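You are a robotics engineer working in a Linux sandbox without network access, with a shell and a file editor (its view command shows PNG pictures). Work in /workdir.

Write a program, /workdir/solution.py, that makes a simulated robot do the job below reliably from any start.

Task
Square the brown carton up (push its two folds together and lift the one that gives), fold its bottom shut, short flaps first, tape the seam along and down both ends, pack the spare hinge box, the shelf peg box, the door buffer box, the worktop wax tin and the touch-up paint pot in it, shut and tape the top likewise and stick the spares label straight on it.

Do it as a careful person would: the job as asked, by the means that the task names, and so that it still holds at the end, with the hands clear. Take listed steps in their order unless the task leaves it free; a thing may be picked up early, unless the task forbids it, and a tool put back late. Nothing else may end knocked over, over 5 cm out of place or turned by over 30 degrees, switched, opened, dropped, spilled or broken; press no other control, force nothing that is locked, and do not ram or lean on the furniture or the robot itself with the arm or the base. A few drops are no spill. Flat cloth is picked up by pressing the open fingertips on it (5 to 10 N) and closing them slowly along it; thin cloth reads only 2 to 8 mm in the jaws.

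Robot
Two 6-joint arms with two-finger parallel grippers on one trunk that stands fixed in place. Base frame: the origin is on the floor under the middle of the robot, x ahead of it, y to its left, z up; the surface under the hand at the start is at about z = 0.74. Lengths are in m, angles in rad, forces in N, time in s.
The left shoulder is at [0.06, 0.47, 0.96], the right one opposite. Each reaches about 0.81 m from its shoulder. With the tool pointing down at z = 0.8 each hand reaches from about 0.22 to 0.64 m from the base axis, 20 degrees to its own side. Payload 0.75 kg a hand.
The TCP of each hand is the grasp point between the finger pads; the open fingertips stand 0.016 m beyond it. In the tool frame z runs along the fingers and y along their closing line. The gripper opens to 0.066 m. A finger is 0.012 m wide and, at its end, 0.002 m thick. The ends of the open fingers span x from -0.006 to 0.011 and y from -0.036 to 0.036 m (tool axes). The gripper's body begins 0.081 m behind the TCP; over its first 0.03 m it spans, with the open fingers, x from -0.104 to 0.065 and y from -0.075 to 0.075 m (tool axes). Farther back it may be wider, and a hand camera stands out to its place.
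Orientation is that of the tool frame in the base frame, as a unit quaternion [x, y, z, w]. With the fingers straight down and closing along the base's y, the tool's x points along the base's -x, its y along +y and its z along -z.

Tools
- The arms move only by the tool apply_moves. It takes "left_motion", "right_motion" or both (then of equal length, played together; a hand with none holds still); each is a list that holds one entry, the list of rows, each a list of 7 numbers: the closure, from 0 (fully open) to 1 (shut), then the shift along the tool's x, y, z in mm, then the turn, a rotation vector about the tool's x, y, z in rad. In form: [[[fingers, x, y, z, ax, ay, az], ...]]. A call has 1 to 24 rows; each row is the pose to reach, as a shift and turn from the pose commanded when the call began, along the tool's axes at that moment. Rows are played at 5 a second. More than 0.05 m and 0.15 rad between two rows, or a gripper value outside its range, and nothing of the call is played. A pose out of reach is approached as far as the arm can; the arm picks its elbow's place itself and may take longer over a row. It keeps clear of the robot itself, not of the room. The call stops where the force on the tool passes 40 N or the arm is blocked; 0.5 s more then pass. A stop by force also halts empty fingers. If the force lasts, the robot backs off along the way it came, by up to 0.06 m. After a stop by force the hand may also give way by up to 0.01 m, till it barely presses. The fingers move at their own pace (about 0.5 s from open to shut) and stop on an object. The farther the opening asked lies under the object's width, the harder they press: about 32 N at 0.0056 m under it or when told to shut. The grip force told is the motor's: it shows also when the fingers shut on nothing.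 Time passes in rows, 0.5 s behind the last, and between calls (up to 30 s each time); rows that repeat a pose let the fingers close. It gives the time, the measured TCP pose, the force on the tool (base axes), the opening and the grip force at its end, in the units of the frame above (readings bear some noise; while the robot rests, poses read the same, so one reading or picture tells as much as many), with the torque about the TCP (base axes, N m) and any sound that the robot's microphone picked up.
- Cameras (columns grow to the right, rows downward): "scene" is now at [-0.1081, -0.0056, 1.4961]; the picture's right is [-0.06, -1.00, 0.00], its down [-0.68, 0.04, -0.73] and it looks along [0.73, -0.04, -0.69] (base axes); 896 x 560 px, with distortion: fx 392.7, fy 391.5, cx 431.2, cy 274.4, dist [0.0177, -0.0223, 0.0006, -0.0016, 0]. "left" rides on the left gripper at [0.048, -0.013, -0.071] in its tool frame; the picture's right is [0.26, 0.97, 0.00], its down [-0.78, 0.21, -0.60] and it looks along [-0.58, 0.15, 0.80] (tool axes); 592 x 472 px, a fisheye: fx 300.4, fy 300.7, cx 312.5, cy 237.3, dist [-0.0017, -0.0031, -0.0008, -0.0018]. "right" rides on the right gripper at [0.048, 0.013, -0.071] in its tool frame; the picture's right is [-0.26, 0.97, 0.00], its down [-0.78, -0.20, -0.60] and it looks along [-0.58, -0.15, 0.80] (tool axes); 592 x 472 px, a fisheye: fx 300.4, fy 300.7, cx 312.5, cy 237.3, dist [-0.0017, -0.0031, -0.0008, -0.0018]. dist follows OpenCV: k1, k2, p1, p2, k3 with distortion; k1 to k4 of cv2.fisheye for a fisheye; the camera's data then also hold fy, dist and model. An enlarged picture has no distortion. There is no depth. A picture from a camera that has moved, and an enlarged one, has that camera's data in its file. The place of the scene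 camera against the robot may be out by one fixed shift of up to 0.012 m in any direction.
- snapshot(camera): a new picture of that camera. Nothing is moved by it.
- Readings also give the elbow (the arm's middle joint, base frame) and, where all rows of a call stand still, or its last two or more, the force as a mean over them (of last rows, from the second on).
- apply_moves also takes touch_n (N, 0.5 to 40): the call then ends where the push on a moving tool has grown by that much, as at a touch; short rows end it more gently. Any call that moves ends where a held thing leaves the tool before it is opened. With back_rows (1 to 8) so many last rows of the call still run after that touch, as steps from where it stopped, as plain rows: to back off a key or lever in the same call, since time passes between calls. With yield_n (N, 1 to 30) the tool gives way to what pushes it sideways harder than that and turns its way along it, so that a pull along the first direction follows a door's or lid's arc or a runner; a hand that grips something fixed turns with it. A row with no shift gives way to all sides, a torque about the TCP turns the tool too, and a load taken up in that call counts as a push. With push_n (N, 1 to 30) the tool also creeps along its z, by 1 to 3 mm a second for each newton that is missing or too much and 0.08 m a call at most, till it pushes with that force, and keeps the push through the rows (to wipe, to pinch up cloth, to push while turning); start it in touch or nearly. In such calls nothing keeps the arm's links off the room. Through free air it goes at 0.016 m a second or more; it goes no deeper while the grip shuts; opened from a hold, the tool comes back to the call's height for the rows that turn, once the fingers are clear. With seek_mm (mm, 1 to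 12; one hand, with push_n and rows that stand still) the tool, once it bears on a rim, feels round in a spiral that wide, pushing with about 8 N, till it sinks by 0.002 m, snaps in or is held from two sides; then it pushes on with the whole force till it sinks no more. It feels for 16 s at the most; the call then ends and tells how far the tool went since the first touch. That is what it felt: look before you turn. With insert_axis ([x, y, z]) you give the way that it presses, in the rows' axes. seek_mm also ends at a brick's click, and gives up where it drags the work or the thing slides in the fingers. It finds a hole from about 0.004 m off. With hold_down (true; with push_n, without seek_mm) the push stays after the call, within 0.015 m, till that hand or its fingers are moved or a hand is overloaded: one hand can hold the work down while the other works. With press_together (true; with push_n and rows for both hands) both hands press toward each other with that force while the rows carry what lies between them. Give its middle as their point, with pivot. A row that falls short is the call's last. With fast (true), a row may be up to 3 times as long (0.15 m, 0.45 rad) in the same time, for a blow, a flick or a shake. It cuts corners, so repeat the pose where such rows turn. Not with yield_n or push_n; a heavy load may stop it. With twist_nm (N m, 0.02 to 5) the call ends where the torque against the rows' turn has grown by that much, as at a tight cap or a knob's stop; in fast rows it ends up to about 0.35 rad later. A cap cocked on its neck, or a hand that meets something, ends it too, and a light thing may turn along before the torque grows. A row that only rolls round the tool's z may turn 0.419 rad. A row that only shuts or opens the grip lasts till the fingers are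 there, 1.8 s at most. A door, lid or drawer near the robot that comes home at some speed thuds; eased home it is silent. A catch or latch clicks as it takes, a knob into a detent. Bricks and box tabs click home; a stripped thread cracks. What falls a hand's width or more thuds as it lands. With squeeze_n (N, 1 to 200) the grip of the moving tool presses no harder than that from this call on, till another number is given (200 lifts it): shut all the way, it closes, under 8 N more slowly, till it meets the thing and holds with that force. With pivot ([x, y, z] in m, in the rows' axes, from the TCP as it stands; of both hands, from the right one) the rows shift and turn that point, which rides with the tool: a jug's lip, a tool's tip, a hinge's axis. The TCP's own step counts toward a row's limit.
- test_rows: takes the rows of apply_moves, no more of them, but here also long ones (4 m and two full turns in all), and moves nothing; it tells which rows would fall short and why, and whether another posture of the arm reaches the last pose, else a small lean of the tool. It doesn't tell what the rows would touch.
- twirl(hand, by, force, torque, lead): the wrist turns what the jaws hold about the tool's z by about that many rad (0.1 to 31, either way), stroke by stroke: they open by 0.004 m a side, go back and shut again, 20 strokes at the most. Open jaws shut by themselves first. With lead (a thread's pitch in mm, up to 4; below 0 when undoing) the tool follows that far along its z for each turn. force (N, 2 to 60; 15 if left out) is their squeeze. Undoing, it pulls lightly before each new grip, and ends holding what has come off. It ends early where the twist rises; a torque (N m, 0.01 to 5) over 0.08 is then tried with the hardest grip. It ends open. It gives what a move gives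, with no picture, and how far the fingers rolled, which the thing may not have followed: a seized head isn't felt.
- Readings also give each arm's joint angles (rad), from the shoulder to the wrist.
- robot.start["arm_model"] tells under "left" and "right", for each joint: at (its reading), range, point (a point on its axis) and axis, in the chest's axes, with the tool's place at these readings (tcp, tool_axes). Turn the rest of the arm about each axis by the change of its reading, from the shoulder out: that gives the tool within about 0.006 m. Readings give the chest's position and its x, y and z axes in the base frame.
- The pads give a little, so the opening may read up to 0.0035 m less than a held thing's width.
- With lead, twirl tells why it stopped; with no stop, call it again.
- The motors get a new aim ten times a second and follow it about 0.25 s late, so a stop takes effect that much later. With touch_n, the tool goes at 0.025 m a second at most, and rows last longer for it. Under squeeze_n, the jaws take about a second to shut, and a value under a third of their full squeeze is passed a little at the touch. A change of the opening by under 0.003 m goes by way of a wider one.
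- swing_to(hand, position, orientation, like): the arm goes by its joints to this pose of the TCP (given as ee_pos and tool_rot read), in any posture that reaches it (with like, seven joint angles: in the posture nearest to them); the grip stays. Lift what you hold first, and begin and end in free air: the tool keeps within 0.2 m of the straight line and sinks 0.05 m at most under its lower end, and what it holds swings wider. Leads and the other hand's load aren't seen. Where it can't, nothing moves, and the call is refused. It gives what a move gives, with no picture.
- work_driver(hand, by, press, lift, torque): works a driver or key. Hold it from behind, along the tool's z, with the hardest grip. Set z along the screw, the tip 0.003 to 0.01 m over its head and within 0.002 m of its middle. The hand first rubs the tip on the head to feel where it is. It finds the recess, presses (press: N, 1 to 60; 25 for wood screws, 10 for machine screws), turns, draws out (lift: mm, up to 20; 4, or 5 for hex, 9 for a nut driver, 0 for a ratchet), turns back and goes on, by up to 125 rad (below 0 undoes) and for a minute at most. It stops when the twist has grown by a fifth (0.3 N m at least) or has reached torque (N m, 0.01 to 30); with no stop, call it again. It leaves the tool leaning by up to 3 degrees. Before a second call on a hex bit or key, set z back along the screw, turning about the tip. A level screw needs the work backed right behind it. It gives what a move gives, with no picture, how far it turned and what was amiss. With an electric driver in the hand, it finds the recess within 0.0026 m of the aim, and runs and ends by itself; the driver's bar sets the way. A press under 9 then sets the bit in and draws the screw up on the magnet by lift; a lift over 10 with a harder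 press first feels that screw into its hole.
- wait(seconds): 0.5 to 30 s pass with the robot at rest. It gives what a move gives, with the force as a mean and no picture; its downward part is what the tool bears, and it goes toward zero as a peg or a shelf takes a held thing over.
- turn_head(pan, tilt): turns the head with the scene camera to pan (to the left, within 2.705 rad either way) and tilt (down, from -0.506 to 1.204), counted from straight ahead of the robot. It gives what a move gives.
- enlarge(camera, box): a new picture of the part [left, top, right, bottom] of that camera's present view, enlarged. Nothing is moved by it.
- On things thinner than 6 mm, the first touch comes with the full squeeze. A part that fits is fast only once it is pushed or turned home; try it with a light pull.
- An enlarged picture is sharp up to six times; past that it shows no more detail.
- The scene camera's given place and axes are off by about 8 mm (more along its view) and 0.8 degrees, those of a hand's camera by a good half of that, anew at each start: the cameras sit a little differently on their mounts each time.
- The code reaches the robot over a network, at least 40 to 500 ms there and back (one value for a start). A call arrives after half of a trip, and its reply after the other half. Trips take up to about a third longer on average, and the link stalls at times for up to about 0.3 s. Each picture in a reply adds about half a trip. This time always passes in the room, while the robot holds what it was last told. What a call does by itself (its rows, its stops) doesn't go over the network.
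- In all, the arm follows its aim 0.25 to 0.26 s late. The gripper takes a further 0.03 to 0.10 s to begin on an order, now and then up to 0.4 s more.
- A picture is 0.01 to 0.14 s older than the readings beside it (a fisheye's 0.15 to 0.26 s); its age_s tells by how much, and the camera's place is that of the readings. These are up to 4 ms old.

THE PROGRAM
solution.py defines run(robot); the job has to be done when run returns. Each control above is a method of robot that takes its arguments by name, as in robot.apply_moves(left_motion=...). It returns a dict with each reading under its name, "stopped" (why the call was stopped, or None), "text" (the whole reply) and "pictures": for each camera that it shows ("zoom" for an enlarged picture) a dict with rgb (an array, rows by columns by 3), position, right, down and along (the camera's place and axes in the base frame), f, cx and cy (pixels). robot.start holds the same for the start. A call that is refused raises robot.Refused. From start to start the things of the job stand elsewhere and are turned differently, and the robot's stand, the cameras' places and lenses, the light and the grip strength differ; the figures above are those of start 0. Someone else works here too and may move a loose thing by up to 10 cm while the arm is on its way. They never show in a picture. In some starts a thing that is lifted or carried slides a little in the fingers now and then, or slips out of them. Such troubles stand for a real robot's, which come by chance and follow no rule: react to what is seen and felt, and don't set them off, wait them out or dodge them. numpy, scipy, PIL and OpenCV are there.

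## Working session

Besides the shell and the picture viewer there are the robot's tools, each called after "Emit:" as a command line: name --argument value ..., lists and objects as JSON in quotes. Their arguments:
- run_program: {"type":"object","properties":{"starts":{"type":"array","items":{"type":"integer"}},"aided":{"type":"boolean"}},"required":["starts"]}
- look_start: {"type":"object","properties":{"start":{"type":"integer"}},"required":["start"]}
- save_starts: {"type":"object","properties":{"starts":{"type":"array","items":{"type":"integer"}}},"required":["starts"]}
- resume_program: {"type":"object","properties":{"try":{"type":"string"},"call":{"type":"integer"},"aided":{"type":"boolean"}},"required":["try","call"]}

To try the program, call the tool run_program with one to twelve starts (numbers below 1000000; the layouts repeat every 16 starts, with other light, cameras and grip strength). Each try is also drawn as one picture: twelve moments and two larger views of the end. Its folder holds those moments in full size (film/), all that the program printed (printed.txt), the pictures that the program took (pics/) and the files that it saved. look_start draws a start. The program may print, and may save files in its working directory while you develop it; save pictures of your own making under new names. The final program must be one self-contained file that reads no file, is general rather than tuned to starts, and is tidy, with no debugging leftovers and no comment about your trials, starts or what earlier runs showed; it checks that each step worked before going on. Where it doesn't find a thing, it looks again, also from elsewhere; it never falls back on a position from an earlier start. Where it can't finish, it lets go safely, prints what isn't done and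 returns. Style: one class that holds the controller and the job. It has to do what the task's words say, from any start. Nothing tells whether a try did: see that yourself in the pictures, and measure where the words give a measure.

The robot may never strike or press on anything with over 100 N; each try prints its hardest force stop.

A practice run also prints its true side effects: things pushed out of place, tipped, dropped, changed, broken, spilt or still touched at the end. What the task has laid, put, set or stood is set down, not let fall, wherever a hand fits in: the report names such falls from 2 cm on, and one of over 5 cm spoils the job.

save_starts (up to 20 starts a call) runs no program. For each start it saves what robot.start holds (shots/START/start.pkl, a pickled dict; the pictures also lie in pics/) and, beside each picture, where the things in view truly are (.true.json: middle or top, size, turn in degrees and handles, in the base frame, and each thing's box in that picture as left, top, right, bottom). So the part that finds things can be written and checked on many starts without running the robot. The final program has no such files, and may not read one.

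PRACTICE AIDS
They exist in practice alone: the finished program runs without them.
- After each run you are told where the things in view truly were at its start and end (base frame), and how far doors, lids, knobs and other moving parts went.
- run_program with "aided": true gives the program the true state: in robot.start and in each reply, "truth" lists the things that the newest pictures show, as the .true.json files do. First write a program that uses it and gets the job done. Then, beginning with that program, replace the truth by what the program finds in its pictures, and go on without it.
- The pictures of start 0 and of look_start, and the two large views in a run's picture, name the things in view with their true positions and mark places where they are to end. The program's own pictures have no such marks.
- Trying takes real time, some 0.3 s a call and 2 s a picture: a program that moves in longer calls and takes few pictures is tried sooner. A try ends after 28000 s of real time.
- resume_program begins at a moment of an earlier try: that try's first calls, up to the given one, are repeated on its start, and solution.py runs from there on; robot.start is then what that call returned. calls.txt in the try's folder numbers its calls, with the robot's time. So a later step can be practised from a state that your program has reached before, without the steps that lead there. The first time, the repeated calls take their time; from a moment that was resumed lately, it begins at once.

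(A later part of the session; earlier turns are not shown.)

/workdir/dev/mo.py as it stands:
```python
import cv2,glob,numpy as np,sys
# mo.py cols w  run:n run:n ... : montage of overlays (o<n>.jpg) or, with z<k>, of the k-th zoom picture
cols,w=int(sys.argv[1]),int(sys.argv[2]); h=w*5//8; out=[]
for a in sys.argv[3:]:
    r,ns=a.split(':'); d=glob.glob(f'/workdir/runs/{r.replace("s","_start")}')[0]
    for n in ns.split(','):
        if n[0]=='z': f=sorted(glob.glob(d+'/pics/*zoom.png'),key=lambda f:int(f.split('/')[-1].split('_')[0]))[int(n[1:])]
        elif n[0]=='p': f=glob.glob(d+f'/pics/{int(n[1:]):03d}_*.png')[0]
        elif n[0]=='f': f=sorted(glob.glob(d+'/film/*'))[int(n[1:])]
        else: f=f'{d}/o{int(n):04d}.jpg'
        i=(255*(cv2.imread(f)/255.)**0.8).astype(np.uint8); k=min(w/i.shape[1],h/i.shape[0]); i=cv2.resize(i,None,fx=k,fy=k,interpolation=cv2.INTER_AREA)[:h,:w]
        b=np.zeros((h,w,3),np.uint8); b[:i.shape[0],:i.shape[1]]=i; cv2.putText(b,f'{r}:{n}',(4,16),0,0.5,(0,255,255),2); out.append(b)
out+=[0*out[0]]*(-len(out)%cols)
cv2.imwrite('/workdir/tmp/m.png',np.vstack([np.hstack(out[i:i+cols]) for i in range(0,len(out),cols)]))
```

Emit:
run_program --starts '[96,97,98,99,100,101,102,103,104,105,106,107]'

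```text
start 96: the program ran to its end; ended at 2037 s after 898 calls; force stops 0; side effects: none; picture: runs/147_start96/film.png
truly, at the start (base frame, m): brown carton middle [0.421, -0.212, 0.742], turned -76.0 degrees; spare hinge box middle [0.295, 0.156, 0.757], turned -90.0 degrees; brown carton inside top [0.378, -0.223, 0.828], turned -76.0 degrees; shelf peg box middle [0.295, 0.047, 0.753], turned -54.0 degrees; door buffer box middle [0.448, 0.244, 0.755], turned 159.0 degrees; worktop wax tin middle [0.436, -0.006, 0.753], turned -93.0 degrees; touch-up paint pot middle [0.519, -0.026, 0.765], turned 159.0 degrees; spares label middle [0.45, 0.124, 0.815], turned -86.0 degrees; brown carton left wall middle [0.413, -0.178, 0.749], turned to 2.0 degrees (shut 90.0, open 0.0); label feeder middle [0.476, 0.126, 0.777], turned -86.0 degrees; brown carton left bottom flap middle [0.325, -0.199, 0.749], turned to 0.0 degrees (shut 90.0, open 0.0); brown carton front bottom flap middle [0.33, -0.234, 0.742], turned to 0.0 degrees (shut 90.0, open 0.0); brown carton left top flap middle [0.5, -0.156, 0.749], turned to 0.0 degrees (shut 90.0, open 0.0); brown carton front top flap middle [0.512, -0.189, 0.742], turned to 0.0 degrees (shut 90.0, open 0.0); brown carton back wall middle [0.462, -0.377, 0.752], turned to 178.0 degrees (shut 90.0, open 0.0); brown carton back bottom flap middle [0.371, -0.399, 0.752], turned to 0.0 degrees (shut 90.0, open 0.0)
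truly, at the end (base frame, m): brown carton middle [0.413, -0.044, 0.792], turned 2.0 degrees; spare hinge box middle [0.424, -0.168, 0.76], turned 91.0 degrees; brown carton inside top [0.415, -0.131, 0.748], turned 2.0 degrees; shelf peg box middle [0.421, -0.085, 0.756], turned -89.0 degrees; door buffer box middle [0.43, -0.169, 0.792], turned -89.0 degrees; worktop wax tin middle [0.431, -0.163, 0.821], turned -23.0 degrees; touch-up paint pot middle [0.426, -0.089, 0.794], turned 43.0 degrees; spares label middle [0.411, -0.081, 0.845], turned -89.0 degrees; blue tape gun middle [0.493, -0.572, 0.769], turned 12.0 degrees
truly, parts that move: brown carton left wall turns from 90 (shut) to 0 (open) degrees: 2 at the start, 2 to 122.6 on the way, 87.8 at the end; brown carton left bottom flap turns from 90 (shut) to 0 (open) degrees: 0 at the start, 0 to 157.6 on the way, 89.7 at the end; brown carton front bottom flap turns from 90 (shut) to 0 (open) degrees: 0 at the start, -2.3 to 90.3 on the way, 90 at the end; brown carton left top flap turns from 90 (shut) to 0 (open) degrees: 0 at the start, 0 to 151.7 on the way, 90 at the end; brown carton front top flap turns from 90 (shut) to 0 (open) degrees: 0 at the start, -91.9 to 90.4 on the way, 90.3 at the end; brown carton back wall turns from 90 (shut) to 0 (open) degrees: 178 at the start, 45 to 178 on the way, 92.2 at the end; brown carton back bottom flap turns from 90 (shut) to 0 (open) degrees: 0 at the start, -1.4 to 90.4 on the way, 90 at the end; brown carton back top flap turns from 90 (shut) to 0 (open) degrees: 0 at the start, -94.9 to 90.5 on the way, 90.1 at the end
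Drawing back, because the fingers came down on the touch-up paint pot.
Drawing back, because the touch-up paint pot has moved.
The carton is packed, taped and labelled.

start 97: the program ran to its end; ended at 2108 s after 953 calls; force stops 0; side effects: none; picture: runs/147_start97/film.png
truly, at the start (base frame, m): brown carton middle [0.379, -0.102, 0.742], turned -75.0 degrees; spare hinge box middle [0.35, 0.371, 0.757], turned 17.0 degrees; brown carton inside top [0.336, -0.114, 0.828], turned -75.0 degrees; shelf peg box middle [0.368, 0.247, 0.753], turned -36.0 degrees; door buffer box middle [0.486, 0.3, 0.755], turned -93.0 degrees; worktop wax tin middle [0.5, 0.181, 0.753], turned 59.0 degrees; touch-up paint pot middle [0.395, 0.136, 0.765], turned 145.0 degrees; spares label middle [0.627, 0.195, 0.815], turned -118.0 degrees; brown carton left bottom flap middle [0.283, -0.091, 0.749], turned to 0.0 degrees (shut 90.0, open 0.0); brown carton left wall middle [0.37, -0.068, 0.749], turned to 2.0 degrees (shut 90.0, open 0.0); brown carton front bottom flap middle [0.288, -0.126, 0.742], turned to 0.0 degrees (shut 90.0, open 0.0); brown carton left top flap middle [0.457, -0.046, 0.749], turned to 0.0 degrees (shut 90.0, open 0.0); brown carton front top flap middle [0.47, -0.078, 0.742], turned to 0.0 degrees (shut 90.0, open 0.0); brown carton back bottom flap middle [0.331, -0.29, 0.752], turned to 0.0 degrees (shut 90.0, open 0.0); brown carton back wall middle [0.422, -0.267, 0.752], turned to 178.0 degrees (shut 90.0, open 0.0); brown carton back top flap middle [0.513, -0.243, 0.752], turned to 0.0 degrees (shut 90.0, open 0.0)
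truly, at the end (base frame, m): brown carton middle [0.419, -0.044, 0.792], turned 0.0 degrees; spare hinge box middle [0.422, -0.167, 0.76], turned -90.0 degrees; brown carton inside top [0.419, -0.13, 0.748], turned 0.0 degrees; shelf peg box middle [0.425, -0.087, 0.756], turned -90.0 degrees; door buffer box middle [0.428, -0.169, 0.792], turned 89.0 degrees; worktop wax tin middle [0.431, -0.164, 0.821], turned 80.0 degrees; touch-up paint pot middle [0.427, -0.085, 0.794], turned 175.0 degrees; spares label middle [0.417, -0.089, 0.846], turned -94.0 degrees
truly, parts that move: brown carton left bottom flap turns from 90 (shut) to 0 (open) degrees: 0 at the start, -0.4 to 158.7 on the way, 89.7 at the end; brown carton left wall turns from 90 (shut) to 0 (open) degrees: 2 at the start, 2 to 120.4 on the way, 88.2 at the end; brown carton front bottom flap turns from 90 (shut) to 0 (open) degrees: 0 at the start, -2.1 to 90.4 on the way, 90 at the end; brown carton left top flap turns from 90 (shut) to 0 (open) degrees: 0 at the start, 0 to 153.8 on the way, 90 at the end; brown carton front top flap turns from 90 (shut) to 0 (open) degrees: 0 at the start, -89.1 to 90.3 on the way, 90.2 at the end; brown carton back bottom flap turns from 90 (shut) to 0 (open) degrees: 0 at the start, -1.4 to 90.5 on the way, 90 at the end; brown carton back wall turns from 90 (shut) to 0 (open) degrees: 178 at the start, 45 to 178 on the way, 91.8 at the end; brown carton back top flap turns from 90 (shut) to 0 (open) degrees: 0 at the start, -92.9 to 90.3 on the way, 90 at the end
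Once more, because something has slipped out of the jaws.
Drawing back, because the tape does not run along the seam and down both ends.
Drawing back, because the shelf peg box has moved.
The carton is packed, taped and labelled.

start 98: the program ran to its end; ended at 1698 s after 833 calls; force stops 0; side effects: none; picture: runs/147_start98/film.png
truly, at the start (base frame, m): brown carton middle [0.461, -0.145, 0.742], turned -110.0 degrees; spare hinge box middle [0.365, 0.274, 0.757], turned -45.0 degrees; brown carton inside top [0.419, -0.13, 0.828], turned -110.0 degrees; shelf peg box middle [0.388, 0.171, 0.753], turned -84.0 degrees; door buffer box middle [0.464, 0.251, 0.755], turned 50.0 degrees; worktop wax tin middle [0.502, 0.109, 0.753], turned 61.0 degrees; touch-up paint pot middle [0.355, 0.075, 0.765], turned -42.0 degrees; spares label middle [0.65, 0.125, 0.815], turned -62.0 degrees; brown carton left bottom flap middle [0.388, -0.081, 0.749], turned to 0.0 degrees (shut 90.0, open 0.0); brown carton front bottom flap middle [0.373, -0.113, 0.742], turned to 0.0 degrees (shut 90.0, open 0.0); brown carton back bottom flap middle [0.316, -0.273, 0.752], turned to 0.0 degrees (shut 90.0, open 0.0); brown carton left wall middle [0.473, -0.112, 0.749], turned to 2.0 degrees (shut 90.0, open 0.0); brown carton right bottom flap middle [0.308, -0.308, 0.745], turned to -0.0 degrees (shut 90.0, open 0.0); brown carton back wall middle [0.404, -0.305, 0.752], turned to 178.0 degrees (shut 90.0, open 0.0); label feeder middle [0.673, 0.137, 0.777], turned -62.0 degrees; brown carton left top flap middle [0.558, -0.142, 0.749], turned to 0.0 degrees (shut 90.0, open 0.0)
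truly, at the end (base frame, m): brown carton middle [0.419, -0.047, 0.792], turned -1.0 degrees; spare hinge box middle [0.42, -0.166, 0.76], turned 90.0 degrees; brown carton inside top [0.418, -0.133, 0.748], turned -1.0 degrees; shelf peg box middle [0.427, -0.092, 0.756], turned -90.0 degrees; door buffer box middle [0.425, -0.167, 0.792], turned -92.0 degrees; worktop wax tin middle [0.424, -0.171, 0.821], turned 125.0 degrees; touch-up paint pot middle [0.425, -0.088, 0.794], turned 11.0 degrees; spares label middle [0.415, -0.086, 0.845], turned -90.0 degrees
truly, parts that move: brown carton left bottom flap turns from 90 (shut) to 0 (open) degrees: 0 at the start, -0.7 to 158.8 on the way, 89.7 at the end; brown carton front bottom flap turns from 90 (shut) to 0 (open) degrees: 0 at the start, -1.4 to 90.4 on the way, 90 at the end; brown carton back bottom flap turns from 90 (shut) to 0 (open) degrees: 0 at the start, -1.1 to 90.5 on the way, 90 at the end; brown carton left wall turns from 90 (shut) to 0 (open) degrees: 2 at the start, 2 to 112.6 on the way, 88.9 at the end; brown carton right bottom flap turns from 90 (shut) to 0 (open) degrees: -0 at the start, -3.9 to 156.4 on the way, 89.7 at the end; brown carton back wall turns from 90 (shut) to 0 (open) degrees: 178 at the start, 45 to 178 on the way, 91.1 at the end; brown carton left top flap turns from 90 (shut) to 0 (open) degrees: 0 at the start, 0 to 151.7 on the way, 90 at the end; brown carton front top flap turns from 90 (shut) to 0 (open) degrees: 0 at the start, -87 to 90.3 on the way, 90.2 at the end
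The carton is packed, taped and labelled.

start 99: the program ran to its end; ended at 1846 s after 831 calls; force stops 0; side effects: none; picture: runs/147_start99/film.png
truly, at the start (base frame, m): brown carton middle [0.446, -0.13, 0.742], turned -95.0 degrees; spare hinge box middle [0.383, 0.174, 0.757], turned -34.0 degrees; brown carton inside top [0.402, -0.126, 0.828], turned -95.0 degrees; shelf peg box middle [0.367, 0.077, 0.753], turned 166.0 degrees; door buffer box middle [0.536, 0.276, 0.755], turned 175.0 degrees; worktop wax tin middle [0.608, 0.039, 0.753], turned 162.0 degrees; touch-up paint pot middle [0.581, 0.171, 0.765], turned 164.0 degrees; spares label middle [0.675, 0.196, 0.815], turned -68.0 degrees; brown carton left bottom flap middle [0.36, -0.087, 0.749], turned to 0.0 degrees (shut 90.0, open 0.0); brown carton front bottom flap middle [0.353, -0.122, 0.742], turned to 0.0 degrees (shut 90.0, open 0.0); brown carton left wall middle [0.45, -0.095, 0.749], turned to 2.0 degrees (shut 90.0, open 0.0); brown carton back bottom flap middle [0.337, -0.291, 0.752], turned to 0.0 degrees (shut 90.0, open 0.0); brown carton back wall middle [0.431, -0.3, 0.752], turned to 178.0 degrees (shut 90.0, open 0.0); brown carton left top flap middle [0.539, -0.104, 0.749], turned to 0.0 degrees (shut 90.0, open 0.0); brown carton front top flap middle [0.54, -0.139, 0.742], turned to 0.0 degrees (shut 90.0, open 0.0); brown carton back top flap middle [0.524, -0.308, 0.752], turned to 0.0 degrees (shut 90.0, open 0.0)
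truly, at the end (base frame, m): brown carton middle [0.423, -0.044, 0.792], turned 0.0 degrees; spare hinge box middle [0.427, -0.167, 0.76], turned 90.0 degrees; brown carton inside top [0.423, -0.13, 0.748], turned 0.0 degrees; shelf peg box middle [0.428, -0.092, 0.756], turned -89.0 degrees; door buffer box middle [0.431, -0.166, 0.792], turned 89.0 degrees; worktop wax tin middle [0.433, -0.163, 0.821], turned 163.0 degrees; touch-up paint pot middle [0.43, -0.086, 0.794], turned 170.0 degrees; spares label middle [0.422, -0.08, 0.845], turned -90.0 degrees
truly, parts that move: brown carton left bottom flap turns from 90 (shut) to 0 (open) degrees: 0 at the start, 0 to 156.5 on the way, 89.7 at the end; brown carton front bottom flap turns from 90 (shut) to 0 (open) degrees: 0 at the start, -2.1 to 90.4 on the way, 90 at the end; brown carton left wall turns from 90 (shut) to 0 (open) degrees: 2 at the start, 2 to 123.1 on the way, 88.8 at the end; brown carton back bottom flap turns from 90 (shut) to 0 (open) degrees: 0 at the start, -1.5 to 90.5 on the way, 90 at the end; brown carton back wall turns from 90 (shut) to 0 (open) degrees: 178 at the start, 45 to 178 on the way, 91.2 at the end; brown carton left top flap turns from 90 (shut) to 0 (open) degrees: 0 at the start, 0 to 155.5 on the way, 90 at the end; brown carton front top flap turns from 90 (shut) to 0 (open) degrees: 0 at the start, -91.1 to 90.3 on the way, 90.3 at the end; brown carton back top flap turns from 90 (shut) to 0 (open) degrees: 0 at the start, -94.2 to 90.4 on the way, 90.1 at the end
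The carton is packed, taped and labelled.

start 100: the program ran to its end; ended at 1791 s after 875 calls; force stops 0; side effects: none; picture: runs/147_start100/film.png
truly, at the start (base frame, m): brown carton middle [0.375, -0.298, 0.742], turned -92.0 degrees; spare hinge box middle [0.332, 0.174, 0.757], turned 71.0 degrees; brown carton inside top [0.33, -0.296, 0.828], turned -92.0 degrees; shelf peg box middle [0.492, -0.021, 0.753], turned -32.0 degrees; door buffer box middle [0.456, -0.098, 0.755], turned 170.0 degrees; worktop wax tin middle [0.304, -0.095, 0.753], turned -63.0 degrees; touch-up paint pot middle [0.566, -0.201, 0.765], turned -99.0 degrees; spares label middle [0.45, 0.137, 0.815], turned -97.0 degrees; label feeder middle [0.475, 0.134, 0.777], turned -97.0 degrees; brown carton back wall middle [0.369, -0.468, 0.752], turned to 178.0 degrees (shut 90.0, open 0.0); brown carton back bottom flap middle [0.275, -0.464, 0.752], turned to 0.0 degrees (shut 90.0, open 0.0); brown carton back top flap middle [0.463, -0.471, 0.752], turned to 0.0 degrees (shut 90.0, open 0.0); brown carton left wall middle [0.376, -0.263, 0.749], turned to 2.0 degrees (shut 90.0, open 0.0); brown carton left bottom flap middle [0.286, -0.26, 0.749], turned to 0.0 degrees (shut 90.0, open 0.0); brown carton front bottom flap middle [0.281, -0.295, 0.742], turned to 0.0 degrees (shut 90.0, open 0.0); brown carton left top flap middle [0.466, -0.266, 0.749], turned to 0.0 degrees (shut 90.0, open 0.0)
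truly, at the end (base frame, m): brown carton middle [0.415, -0.049, 0.792], turned 0.0 degrees; spare hinge box middle [0.418, -0.175, 0.76], turned -91.0 degrees; brown carton inside top [0.415, -0.136, 0.748], turned 0.0 degrees; shelf peg box middle [0.42, -0.092, 0.756], turned 90.0 degrees; door buffer box middle [0.422, -0.175, 0.792], turned 89.0 degrees; worktop wax tin middle [0.424, -0.168, 0.821], turned 18.0 degrees; spares label middle [0.411, -0.091, 0.845], turned -92.0 degrees; blue tape gun middle [0.451, -0.699, 0.769], turned 25.0 degrees
truly, parts that move: brown carton back wall turns from 90 (shut) to 0 (open) degrees: 178 at the start, 45 to 178 on the way, 91 at the end; brown carton back bottom flap turns from 90 (shut) to 0 (open) degrees: 0 at the start, -2.1 to 90.4 on the way, 90 at the end; brown carton back top flap turns from 90 (shut) to 0 (open) degrees: 0 at the start, -94.6 to 90.3 on the way, 90 at the end; brown carton left wall turns from 90 (shut) to 0 (open) degrees: 2 at the start, 2 to 114 on the way, 89 at the end; brown carton left bottom flap turns from 90 (shut) to 0 (open) degrees: 0 at the start, -0.7 to 157.2 on the way, 89.7 at the end; brown carton front bottom flap turns from 90 (shut) to 0 (open) degrees: 0 at the start, -2 to 90.4 on the way, 90 at the end; brown carton left top flap turns from 90 (shut) to 0 (open) degrees: 0 at the start, -0.2 to 152.5 on the way, 90 at the end; brown carton front top flap turns from 90 (shut) to 0 (open) degrees: 0 at the start, -88.3 to 90.3 on the way, 90.2 at the end
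Drawing back, because the shelf peg box has moved.
The carton is packed, taped and labelled.

start 101: the program ran to its end; ended at 1765 s after 877 calls; force stops 0; side effects: none; picture: runs/147_start101/film.png
truly, at the start (base frame, m): brown carton middle [0.373, -0.13, 0.742], turned -55.0 degrees; spare hinge box middle [0.32, 0.189, 0.757], turned -46.0 degrees; brown carton inside top [0.336, -0.156, 0.828], turned -55.0 degrees; shelf peg box middle [0.292, 0.366, 0.753], turned 25.0 degrees; door buffer box middle [0.496, 0.208, 0.755], turned 157.0 degrees; worktop wax tin middle [0.446, 0.093, 0.753], turned -40.0 degrees; touch-up paint pot middle [0.557, 0.065, 0.765], turned -4.0 degrees; spares label middle [0.598, 0.205, 0.815], turned -95.0 degrees; brown carton left wall middle [0.352, -0.101, 0.749], turned to 2.0 degrees (shut 90.0, open 0.0); brown carton left bottom flap middle [0.279, -0.153, 0.749], turned to 0.0 degrees (shut 90.0, open 0.0); brown carton left top flap middle [0.426, -0.049, 0.749], turned to 0.0 degrees (shut 90.0, open 0.0); brown carton front bottom flap middle [0.296, -0.184, 0.742], turned to 0.0 degrees (shut 90.0, open 0.0); brown carton front top flap middle [0.449, -0.075, 0.742], turned to 0.0 degrees (shut 90.0, open 0.0); label feeder middle [0.624, 0.203, 0.777], turned -95.0 degrees; brown carton back wall middle [0.471, -0.268, 0.752], turned to 178.0 degrees (shut 90.0, open 0.0); brown carton back bottom flap middle [0.395, -0.323, 0.752], turned to 0.0 degrees (shut 90.0, open 0.0)
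truly, at the end (base frame, m): brown carton middle [0.426, -0.044, 0.792], turned 0.0 degrees; spare hinge box middle [0.434, -0.162, 0.76], turned 89.0 degrees; brown carton inside top [0.426, -0.131, 0.748], turned 0.0 degrees; shelf peg box middle [0.434, -0.092, 0.756], turned 90.0 degrees; door buffer box middle [0.431, -0.168, 0.792], turned 89.0 degrees; worktop wax tin middle [0.429, -0.174, 0.821], turned 30.0 degrees; spares label middle [0.418, -0.083, 0.845], turned -90.0 degrees
truly, parts that move: brown carton left wall turns from 90 (shut) to 0 (open) degrees: 2 at the start, 2 to 113.6 on the way, 88.9 at the end; brown carton left bottom flap turns from 90 (shut) to 0 (open) degrees: 0 at the start, 0 to 163.4 on the way, 89.7 at the end; brown carton left top flap turns from 90 (shut) to 0 (open) degrees: 0 at the start, 0 to 150.7 on the way, 90 at the end; brown carton front bottom flap turns from 90 (shut) to 0 (open) degrees: 0 at the start, -2.2 to 90.4 on the way, 90 at the end; brown carton front top flap turns from 90 (shut) to 0 (open) degrees: 0 at the start, -86.9 to 90.3 on the way, 90.2 at the end; brown carton back wall turns from 90 (shut) to 0 (open) degrees: 178 at the start, 45 to 178 on the way, 91.1 at the end; brown carton back bottom flap turns from 90 (shut) to 0 (open) degrees: 0 at the start, -1.5 to 90.6 on the way, 90 at the end; brown carton back top flap turns from 90 (shut) to 0 (open) degrees: 0 at the start, -95.1 to 90.3 on the way, 90 at the end
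Drawing back, because the shelf peg box has moved.
The carton is packed, taped and labelled.

start 102: the program ran to its end; ended at 2420 s after 1106 calls; force stops 0; side effects: none; picture: runs/147_start102/film.png
truly, at the start (base frame, m): brown carton middle [0.442, -0.226, 0.742], turned -93.0 degrees; spare hinge box middle [0.363, 0.226, 0.757], turned 123.0 degrees; brown carton inside top [0.397, -0.223, 0.828], turned -93.0 degrees; shelf peg box middle [0.307, 0.021, 0.753], turned -107.0 degrees; door buffer box middle [0.397, 0.044, 0.755], turned 78.0 degrees; worktop wax tin middle [0.448, -0.051, 0.753], turned 4.0 degrees; touch-up paint pot middle [0.54, -0.052, 0.765], turned 63.0 degrees; spares label middle [0.533, 0.126, 0.815], turned -86.0 degrees; brown carton left bottom flap middle [0.354, -0.186, 0.749], turned to 0.0 degrees (shut 90.0, open 0.0); brown carton front bottom flap middle [0.348, -0.221, 0.742], turned to 0.0 degrees (shut 90.0, open 0.0); brown carton left wall middle [0.444, -0.191, 0.749], turned to 2.0 degrees (shut 90.0, open 0.0); brown carton back bottom flap middle [0.338, -0.39, 0.752], turned to 0.0 degrees (shut 90.0, open 0.0); brown carton left top flap middle [0.534, -0.196, 0.749], turned to 0.0 degrees (shut 90.0, open 0.0); brown carton back wall middle [0.432, -0.396, 0.752], turned to 178.0 degrees (shut 90.0, open 0.0); brown carton front top flap middle [0.535, -0.231, 0.742], turned to 0.0 degrees (shut 90.0, open 0.0); brown carton right bottom flap middle [0.34, -0.425, 0.745], turned to -0.0 degrees (shut 90.0, open 0.0)
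truly, at the end (base frame, m): brown carton middle [0.423, -0.043, 0.792], turned 0.0 degrees; spare hinge box middle [0.425, -0.164, 0.76], turned -90.0 degrees; shelf peg box middle [0.429, -0.081, 0.757], turned -88.0 degrees; door buffer box middle [0.431, -0.166, 0.792], turned -90.0 degrees; worktop wax tin middle [0.433, -0.158, 0.821], turned 77.0 degrees; touch-up paint pot middle [0.43, -0.079, 0.795], turned 146.0 degrees; spares label middle [0.417, -0.083, 0.845], turned -92.0 degrees
truly, parts that move: brown carton left bottom flap turns from 90 (shut) to 0 (open) degrees: 0 at the start, 0 to 152.4 on the way, 89.7 at the end; brown carton front bottom flap turns from 90 (shut) to 0 (open) degrees: 0 at the start, -2.2 to 90.3 on the way, 90 at the end; brown carton left wall turns from 90 (shut) to 0 (open) degrees: 2 at the start, 2 to 116.6 on the way, 88 at the end; brown carton back bottom flap turns from 90 (shut) to 0 (open) degrees: 0 at the start, -1.3 to 90.3 on the way, 90 at the end; brown carton left top flap turns from 90 (shut) to 0 (open) degrees: 0 at the start, 0 to 150.6 on the way, 89.9 at the end; brown carton back wall turns from 90 (shut) to 0 (open) degrees: 178 at the start, 45 to 178 on the way, 92 at the end; brown carton front top flap turns from 90 (shut) to 0 (open) degrees: 0 at the start, -88.2 to 90.3 on the way, 90.2 at the end; brown carton right bottom flap turns from 90 (shut) to 0 (open) degrees: -0 at the start, -4.6 to 160.9 on the way, 89.7 at the end
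Drawing back, because something has slipped out of the jaws.
Once more, because something has slipped out of the jaws.
Drawing back, because the tape does not catch.
Drawing back, because the tape does not run along the seam and down both ends.
The carton is packed, taped and labelled.

start 103: the program ran to its end; ended at 1403 s after 645 calls; force stops 0; side effects: none; picture: runs/147_start103/film.png
truly, at the start (base frame, m): brown carton middle [0.349, -0.255, 0.742], turned -64.0 degrees; spare hinge box middle [0.328, 0.19, 0.757], turned 78.0 degrees; brown carton inside top [0.309, -0.275, 0.828], turned -64.0 degrees; shelf peg box middle [0.403, -0.034, 0.753], turned 71.0 degrees; door buffer box middle [0.358, 0.081, 0.755], turned -150.0 degrees; worktop wax tin middle [0.312, -0.047, 0.753], turned -117.0 degrees; touch-up paint pot middle [0.493, -0.078, 0.765], turned 164.0 degrees; spares label middle [0.476, 0.109, 0.815], turned -88.0 degrees; brown carton back bottom flap middle [0.34, -0.449, 0.752], turned to 0.0 degrees (shut 90.0, open 0.0); brown carton back wall middle [0.424, -0.408, 0.752], turned to 178.0 degrees (shut 90.0, open 0.0); label feeder middle [0.502, 0.11, 0.777], turned -88.0 degrees; brown carton back top flap middle [0.508, -0.366, 0.752], turned to 0.0 degrees (shut 90.0, open 0.0); brown carton front bottom flap middle [0.264, -0.297, 0.742], turned to 0.0 degrees (shut 90.0, open 0.0); blue tape gun middle [0.368, -0.641, 0.769], turned -4.0 degrees; brown carton left bottom flap middle [0.252, -0.264, 0.749], turned to 0.0 degrees (shut 90.0, open 0.0); brown carton left top flap middle [0.414, -0.184, 0.749], turned to 0.0 degrees (shut 90.0, open 0.0)
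truly, at the end (base frame, m): brown carton middle [0.395, -0.11, 0.792], turned 7.0 degrees; spare hinge box middle [0.411, -0.234, 0.761], turned -83.0 degrees; brown carton inside top [0.406, -0.197, 0.748], turned 7.0 degrees; shelf peg box middle [0.235, 0.041, 0.753], turned 1.0 degrees; door buffer box middle [0.437, 0.27, 0.755], turned 179.0 degrees; worktop wax tin middle [0.285, 0.31, 0.753], turned -103.0 degrees; touch-up paint pot middle [0.541, 0.314, 0.765], turned 132.0 degrees; spares label middle [0.476, 0.109, 0.815], turned -88.0 degrees; blue tape gun middle [0.372, -0.65, 0.769], turned -4.0 degrees; brown carton back top flap middle [0.426, -0.314, 0.872], turned to -47.3 degrees (shut 90.0, open 0.0)
truly, parts that move: brown carton back bottom flap turns from 90 (shut) to 0 (open) degrees: 0 at the start, -1.5 to 90.4 on the way, 90 at the end; brown carton back wall turns from 90 (shut) to 0 (open) degrees: 178 at the start, 45.4 to 178 on the way, 91.8 at the end; brown carton back top flap turns from 90 (shut) to 0 (open) degrees: 0 at the start, -93.9 to 1 on the way, -47.3 at the end; brown carton front bottom flap turns from 90 (shut) to 0 (open) degrees: 0 at the start, -1.4 to 90.4 on the way, 90.2 at the end; brown carton left bottom flap turns from 90 (shut) to 0 (open) degrees: 0 at the start, -1.8 to 157.5 on the way, 89.9 at the end; brown carton left top flap turns from 90 (shut) to 0 (open) degrees: 0 at the start, 0 to 0 on the way, 0 at the end; brown carton left wall turns from 90 (shut) to 0 (open) degrees: 2 at the start, 2 to 117 on the way, 88.2 at the end; brown carton front top flap turns from 90 (shut) to 0 (open) degrees: 0 at the start, -89.9 to 3.1 on the way, -45.3 at the end
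Drawing back, because the shelf peg box has moved.
Drawing back, because the shelf peg box is not in the jaws.
Drawing back, because the shelf peg box is not in the jaws.
Drawing back, because the shelf peg box is not in the jaws.
Stopped because the shelf peg box is not in the jaws. Not done: packing the shelf peg box, packing the door buffer box, packing the worktop wax tin, packing the touch-up paint pot, shutting and taping its top, sticking the label on, putting the tape gun back.

start 104: the program ran to its end; ended at 1993 s after 946 calls; force stops 0; side effects: none; picture: runs/147_start104/film.png
truly, at the start (base frame, m): brown carton middle [0.452, -0.188, 0.742], turned -70.0 degrees; spare hinge box middle [0.595, 0.028, 0.757], turned 46.0 degrees; brown carton inside top [0.41, -0.204, 0.828], turned -70.0 degrees; shelf peg box middle [0.373, 0.063, 0.753], turned -64.0 degrees; door buffer box middle [0.381, 0.172, 0.755], turned 108.0 degrees; worktop wax tin middle [0.475, 0.045, 0.753], turned 43.0 degrees; touch-up paint pot middle [0.48, 0.178, 0.765], turned 129.0 degrees; spares label middle [0.603, 0.21, 0.815], turned -67.0 degrees; brown carton front bottom flap middle [0.364, -0.221, 0.742], turned to 0.0 degrees (shut 90.0, open 0.0); brown carton left bottom flap middle [0.355, -0.186, 0.749], turned to 0.0 degrees (shut 90.0, open 0.0); brown carton back bottom flap middle [0.423, -0.38, 0.752], turned to 0.0 degrees (shut 90.0, open 0.0); brown carton left wall middle [0.44, -0.155, 0.749], turned to 2.0 degrees (shut 90.0, open 0.0); brown carton back wall middle [0.511, -0.347, 0.752], turned to 178.0 degrees (shut 90.0, open 0.0); brown carton left top flap middle [0.524, -0.124, 0.749], turned to 0.0 degrees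 (shut 90.0, open 0.0); brown carton front top flap middle [0.54, -0.156, 0.742], turned to 0.0 degrees (shut 90.0, open 0.0); brown carton back top flap middle [0.599, -0.315, 0.752], turned to 0.0 degrees (shut 90.0, open 0.0)
truly, at the end (base frame, m): brown carton middle [0.419, -0.042, 0.792], turned 0.0 degrees; spare hinge box middle [0.423, -0.164, 0.76], turned -89.0 degrees; brown carton inside top [0.42, -0.129, 0.748], turned 0.0 degrees; shelf peg box middle [0.429, -0.092, 0.756], turned -90.0 degrees; door buffer box middle [0.425, -0.163, 0.792], turned -90.0 degrees; worktop wax tin middle [0.424, -0.161, 0.821], turned 52.0 degrees; touch-up paint pot middle [0.429, -0.082, 0.794], turned 136.0 degrees; spares label middle [0.414, -0.082, 0.845], turned -91.0 degrees; blue tape gun middle [0.507, -0.564, 0.769], turned 5.0 degrees
truly, parts that move: brown carton front bottom flap turns from 90 (shut) to 0 (open) degrees: 0 at the start, -1.9 to 90.4 on the way, 90 at the end; brown carton left bottom flap turns from 90 (shut) to 0 (open) degrees: 0 at the start, 0 to 159.9 on the way, 89.7 at the end; brown carton back bottom flap turns from 90 (shut) to 0 (open) degrees: 0 at the start, -1.5 to 90.5 on the way, 90 at the end; brown carton left wall turns from 90 (shut) to 0 (open) degrees: 2 at the start, 2 to 122 on the way, 88.9 at the end; brown carton back wall turns from 90 (shut) to 0 (open) degrees: 178 at the start, 45 to 178 on the way, 91.1 at the end; brown carton left top flap turns from 90 (shut) to 0 (open) degrees: 0 at the start, 0 to 153.9 on the way, 90 at the end; brown carton front top flap turns from 90 (shut) to 0 (open) degrees: 0 at the start, -87.2 to 90.3 on the way, 90.2 at the end; brown carton back top flap turns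 from 90 (shut) to 0 (open) degrees: 0 at the start, -94.4 to 90.3 on the way, 90 at the end
Drawing back, because the right hand has no room for its work.
The carton is packed, taped and labelled.

start 105: the program ran to its end; ended at 1801 s after 866 calls; force stops 0; side effects: none; picture: runs/147_start105/film.png
truly, at the start (base frame, m): brown carton middle [0.362, -0.182, 0.742], turned -83.0 degrees; spare hinge box middle [0.358, 0.151, 0.757], turned -171.0 degrees; brown carton inside top [0.318, -0.188, 0.828], turned -83.0 degrees; shelf peg box middle [0.379, 0.034, 0.753], turned -59.0 degrees; door buffer box middle [0.479, 0.141, 0.755], turned -150.0 degrees; worktop wax tin middle [0.483, 0.259, 0.753], turned 4.0 degrees; touch-up paint pot middle [0.503, 0.015, 0.765], turned 27.0 degrees; spares label middle [0.594, 0.17, 0.815], turned -83.0 degrees; brown carton left wall middle [0.358, -0.147, 0.749], turned to 2.0 degrees (shut 90.0, open 0.0); brown carton left top flap middle [0.447, -0.137, 0.749], turned to 0.0 degrees (shut 90.0, open 0.0); brown carton front top flap middle [0.455, -0.171, 0.742], turned to 0.0 degrees (shut 90.0, open 0.0); brown carton left bottom flap middle [0.269, -0.158, 0.749], turned to 0.0 degrees (shut 90.0, open 0.0); brown carton front bottom flap middle [0.269, -0.193, 0.742], turned to 0.0 degrees (shut 90.0, open 0.0); brown carton back wall middle [0.382, -0.351, 0.752], turned to 178.0 degrees (shut 90.0, open 0.0); brown carton back top flap middle [0.475, -0.34, 0.752], turned to 0.0 degrees (shut 90.0, open 0.0); brown carton back bottom flap middle [0.289, -0.362, 0.752], turned to 0.0 degrees (shut 90.0, open 0.0)
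truly, at the end (base frame, m): brown carton middle [0.42, -0.043, 0.792], turned 0.0 degrees; spare hinge box middle [0.422, -0.163, 0.76], turned 90.0 degrees; brown carton inside top [0.421, -0.129, 0.748], turned 0.0 degrees; shelf peg box middle [0.424, -0.085, 0.756], turned -89.0 degrees; door buffer box middle [0.428, -0.163, 0.792], turned 90.0 degrees; touch-up paint pot middle [0.425, -0.08, 0.794], turned 85.0 degrees; spares label middle [0.413, -0.085, 0.845], turned -91.0 degrees; blue tape gun middle [0.52, -0.587, 0.769], turned 21.0 degrees
truly, parts that move: brown carton left wall turns from 90 (shut) to 0 (open) degrees: 2 at the start, 2 to 121.2 on the way, 89.5 at the end; brown carton left top flap turns from 90 (shut) to 0 (open) degrees: 0 at the start, 0 to 156.2 on the way, 90 at the end; brown carton front top flap turns from 90 (shut) to 0 (open) degrees: 0 at the start, -82.6 to 90.4 on the way, 90.3 at the end; brown carton left bottom flap turns from 90 (shut) to 0 (open) degrees: 0 at the start, 0 to 149.5 on the way, 89.7 at the end; brown carton front bottom flap turns from 90 (shut) to 0 (open) degrees: 0 at the start, -3.4 to 90.3 on the way, 90 at the end; brown carton back wall turns from 90 (shut) to 0 (open) degrees: 178 at the start, 45 to 178 on the way, 90.5 at the end; brown carton back top flap turns from 90 (shut) to 0 (open) degrees: 0 at the start, -92.2 to 90.4 on the way, 90 at the end; brown carton back bottom flap turns from 90 (shut) to 0 (open) degrees: 0 at the start, -1.5 to 90.4 on the way, 90 at the end
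Drawing back, because something has slipped out of the jaws.
Once more, because something has slipped out of the jaws.
The carton is packed, taped and labelled.

start 106: the program ran to its end; ended at 1884 s after 830 calls; force stops 0; side effects: none; picture: runs/147_start106/film.png
truly, at the start (base frame, m): spare hinge box middle [0.348, 0.111, 0.757], turned 39.0 degrees; brown carton inside top [0.395, -0.115, 0.828], turned -98.0 degrees; shelf peg box middle [0.356, 0.311, 0.753], turned -33.0 degrees; door buffer box middle [0.589, 0.234, 0.755], turned 118.0 degrees; worktop wax tin middle [0.456, 0.176, 0.753], turned -71.0 degrees; touch-up paint pot middle [0.449, 0.076, 0.765], turned 113.0 degrees; spares label middle [0.654, 0.1, 0.815], turned -112.0 degrees; brown carton front bottom flap middle [0.346, -0.108, 0.742], turned to 0.0 degrees (shut 90.0, open 0.0); brown carton back bottom flap middle [0.322, -0.276, 0.752], turned to 0.0 degrees (shut 90.0, open 0.0); brown carton left bottom flap middle [0.355, -0.074, 0.749], turned to 0.0 degrees (shut 90.0, open 0.0); brown carton back wall middle [0.415, -0.289, 0.752], turned to 178.0 degrees (shut 90.0, open 0.0); brown carton left wall middle [0.444, -0.086, 0.749], turned to 2.0 degrees (shut 90.0, open 0.0); brown carton right bottom flap middle [0.321, -0.312, 0.745], turned to -0.0 degrees (shut 90.0, open 0.0); brown carton front top flap middle [0.532, -0.134, 0.742], turned to 0.0 degrees (shut 90.0, open 0.0); brown carton left top flap middle [0.533, -0.099, 0.749], turned to 0.0 degrees (shut 90.0, open 0.0); brown carton back top flap middle [0.508, -0.302, 0.752], turned to 0.0 degrees (shut 90.0, open 0.0)
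truly, at the end (base frame, m): brown carton middle [0.423, -0.04, 0.792], turned 0.0 degrees; spare hinge box middle [0.425, -0.162, 0.76], turned -89.0 degrees; brown carton inside top [0.424, -0.127, 0.748], turned 0.0 degrees; shelf peg box middle [0.424, -0.079, 0.757], turned -89.0 degrees; door buffer box middle [0.429, -0.16, 0.792], turned -89.0 degrees; worktop wax tin middle [0.427, -0.16, 0.821], turned -43.0 degrees; touch-up paint pot middle [0.427, -0.084, 0.795], turned 139.0 degrees; spares label middle [0.419, -0.084, 0.845], turned -91.0 degrees; blue tape gun middle [0.47, -0.533, 0.769], turned 20.0 degrees
truly, parts that move: brown carton front bottom flap turns from 90 (shut) to 0 (open) degrees: 0 at the start, -2.3 to 90.5 on the way, 90 at the end; brown carton back bottom flap turns from 90 (shut) to 0 (open) degrees: 0 at the start, -1.5 to 90.6 on the way, 90 at the end; brown carton left bottom flap turns from 90 (shut) to 0 (open) degrees: 0 at the start, 0 to 157.3 on the way, 89.7 at the end; brown carton back wall turns from 90 (shut) to 0 (open) degrees: 178 at the start, 45 to 178 on the way, 90.9 at the end; brown carton left wall turns from 90 (shut) to 0 (open) degrees: 2 at the start, 2 to 120.6 on the way, 89.1 at the end; brown carton right bottom flap turns from 90 (shut) to 0 (open) degrees: -0 at the start, -4.4 to 160.5 on the way, 89.7 at the end; brown carton front top flap turns from 90 (shut) to 0 (open) degrees: 0 at the start, -86.1 to 90.3 on the way, 90.2 at the end; brown carton left top flap turns from 90 (shut) to 0 (open) degrees: 0 at the start, 0 to 152.2 on the way, 89.9 at the end
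Drawing back, because the spare hinge box has moved.
The carton is packed, taped and labelled.

start 107: the program ran to its end; ended at 1891 s after 856 calls; force stops 0; side effects: none; picture: runs/147_start107/film.png
truly, at the start (base frame, m): spare hinge box middle [0.353, 0.171, 0.757], turned 89.0 degrees; brown carton inside top [0.473, -0.144, 0.828], turned -102.0 degrees; shelf peg box middle [0.392, 0.051, 0.753], turned 78.0 degrees; door buffer box middle [0.472, 0.196, 0.755], turned 90.0 degrees; worktop wax tin middle [0.519, 0.06, 0.753], turned 173.0 degrees; touch-up paint pot middle [0.556, 0.128, 0.765], turned 4.0 degrees; spares label middle [0.637, 0.224, 0.815], turned -82.0 degrees; brown carton left bottom flap middle [0.436, -0.1, 0.749], turned to 0.0 degrees (shut 90.0, open 0.0); brown carton front bottom flap middle [0.425, -0.134, 0.742], turned to 0.0 degrees (shut 90.0, open 0.0); brown carton back bottom flap middle [0.39, -0.3, 0.752], turned to 0.0 degrees (shut 90.0, open 0.0); brown carton left wall middle [0.524, -0.119, 0.749], turned to 2.0 degrees (shut 90.0, open 0.0); brown carton right bottom flap middle [0.386, -0.335, 0.745], turned to -0.0 degrees (shut 90.0, open 0.0); label feeder middle [0.663, 0.228, 0.777], turned -82.0 degrees; brown carton back wall middle [0.482, -0.32, 0.752], turned to 178.0 degrees (shut 90.0, open 0.0)
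truly, at the end (base frame, m): brown carton middle [0.421, -0.047, 0.792], turned 0.0 degrees; spare hinge box middle [0.426, -0.165, 0.76], turned -91.0 degrees; brown carton inside top [0.42, -0.134, 0.748], turned 0.0 degrees; shelf peg box middle [0.424, -0.095, 0.756], turned 89.0 degrees; door buffer box middle [0.425, -0.163, 0.792], turned -92.0 degrees; worktop wax tin middle [0.424, -0.169, 0.821], turned -119.0 degrees; touch-up paint pot middle [0.424, -0.091, 0.794], turned -19.0 degrees; spares label middle [0.414, -0.087, 0.845], turned -91.0 degrees
truly, parts that move: brown carton left bottom flap turns from 90 (shut) to 0 (open) degrees: 0 at the start, 0 to 158.5 on the way, 89.7 at the end; brown carton front bottom flap turns from 90 (shut) to 0 (open) degrees: 0 at the start, -2.3 to 90.4 on the way, 90 at the end; brown carton back bottom flap turns from 90 (shut) to 0 (open) degrees: 0 at the start, -6.1 to 90.5 on the way, 90 at the end; brown carton left wall turns from 90 (shut) to 0 (open) degrees: 2 at the start, 2 to 119.8 on the way, 88.6 at the end; brown carton right bottom flap turns from 90 (shut) to 0 (open) degrees: -0 at the start, -0 to 157.3 on the way, 89.7 at the end; brown carton back wall turns from 90 (shut) to 0 (open) degrees: 178 at the start, 45 to 178 on the way, 91.4 at the end; brown carton left top flap turns from 90 (shut) to 0 (open) degrees: 0 at the start, 0 to 153 on the way, 90 at the end; brown carton front top flap turns from 90 (shut) to 0 (open) degrees: 0 at the start, -78.6 to 90.3 on the way, 90.2 at the end
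The carton is packed, taped and labelled.
```

```bash
cd /workdir; python3 dev/mo.py 4 400 $(for s in 96 97 98 99 100 101 102 104 105 106 107; do echo 147s$s:z-2; done) 147s103:f11; cp tmp/m.png tmp/ends.png; python3 dev/mo.py 4 400 $(for s in 96 97 98 99 100 101 102 103 104 105 106 107; do echo 147s$s:f11; done); cp tmp/m.png tmp/ends2.png; tail -90 runs/147_start103/calls.txt | awk '{printf "%s:%s:%s ", $1,$2,substr($4,1,3)}'; ls runs/147_start103/pics | grep png | tail -44 | tr '\n' ' '
```

```text
556:1247.6:app 557:1253.3:app 558:1254.3:app 559:1255.3:app 560:1255.6:enl 561:1256.6:enl 562:1257.5:enl 563:1262.0:app 564:1263.0:app 565:1263.3:enl 566:1265.0:app 567:1266.2:app 568:1267.8:app 569:1269.2:app 570:1273.6:app 571:1274.6:app 572:1276.0:app 573:1277.6:app 574:1279.0:app 575:1280.6:app 576:1286.0:app 577:1287.0:app 578:1287.3:enl 579:1293.3:app 580:1298.9:app 581:1299.2:enl 582:1300.7:app 583:1302.7:app 584:1304.1:app 585:1309.8:app 586:1313.2:app 587:1313.5:enl 588:1314.0:enl 589:1314.5:enl 590:1315.0:enl 591:1315.5:enl 592:1315.9:enl 593:1317.3:enl 594:1319.0:enl 595:1319.9:enl 596:1325.6:app 597:1326.0:enl 598:1327.3:app 599:1328.9:app 600:1330.5:app 601:1332.1:app 602:1333.5:app 603:1334.9:app 604:1337.0:app 605:1342.4:app 606:1342.6:enl 607:1343.2:enl 608:1343.7:enl 609:1344.2:enl 610:1344.7:enl 611:1345.2:enl 612:1346.5:enl 613:1348.0:enl 614:1348.8:enl 615:1354.5:app 616:1354.8:enl 617:1356.1:app 618:1357.7:app 619:1359.3:app 620:1360.9:app 621:1362.3:app 622:1363.7:app 623:1365.7:app 624:1371.1:app 625:1371.4:enl 626:1372.0:enl 627:1372.5:enl 628:1373.0:enl 629:1373.4:enl 630:1373.9:enl 631:1375.4:enl 632:1377.0:enl 633:1377.9:enl 634:1383.6:app 635:1384.0:enl 636:1385.3:app 637:1386.9:app 638:1388.5:app 639:1390.1:app 640:1391.5:app 641:1392.9:app 642:1395.0:app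 643:1400.3:app 644:1401.7:app 645:1403.1:app 578_zoom.png 579_zoom.png 580_zoom.png 583_zoom.png 596_zoom.png 600_zoom.png 606_zoom.png 608_zoom.png 617_zoom.png 618_zoom.png 619_zoom.png 622_zoom.png 635_zoom.png 639_zoom.png 645_zoom.png 646_zoom.png 647_zoom.png 648_zoom.png 649_zoom.png 650_zoom.png 651_zoom.png 652_zoom.png 653_zoom.png 655_zoom.png 664_zoom.png 665_zoom.png 666_zoom.png 667_zoom.png 668_zoom.png 669_zoom.png 670_zoom.png 671_zoom.png 672_zoom.png 674_zoom.png 684_zoom.png 685_zoom.png 686_zoom.png 687_zoom.png 688_zoom.png 689_zoom.png 690_zoom.png 691_zoom.png 692_zoom.png 694_zoom.png 
```

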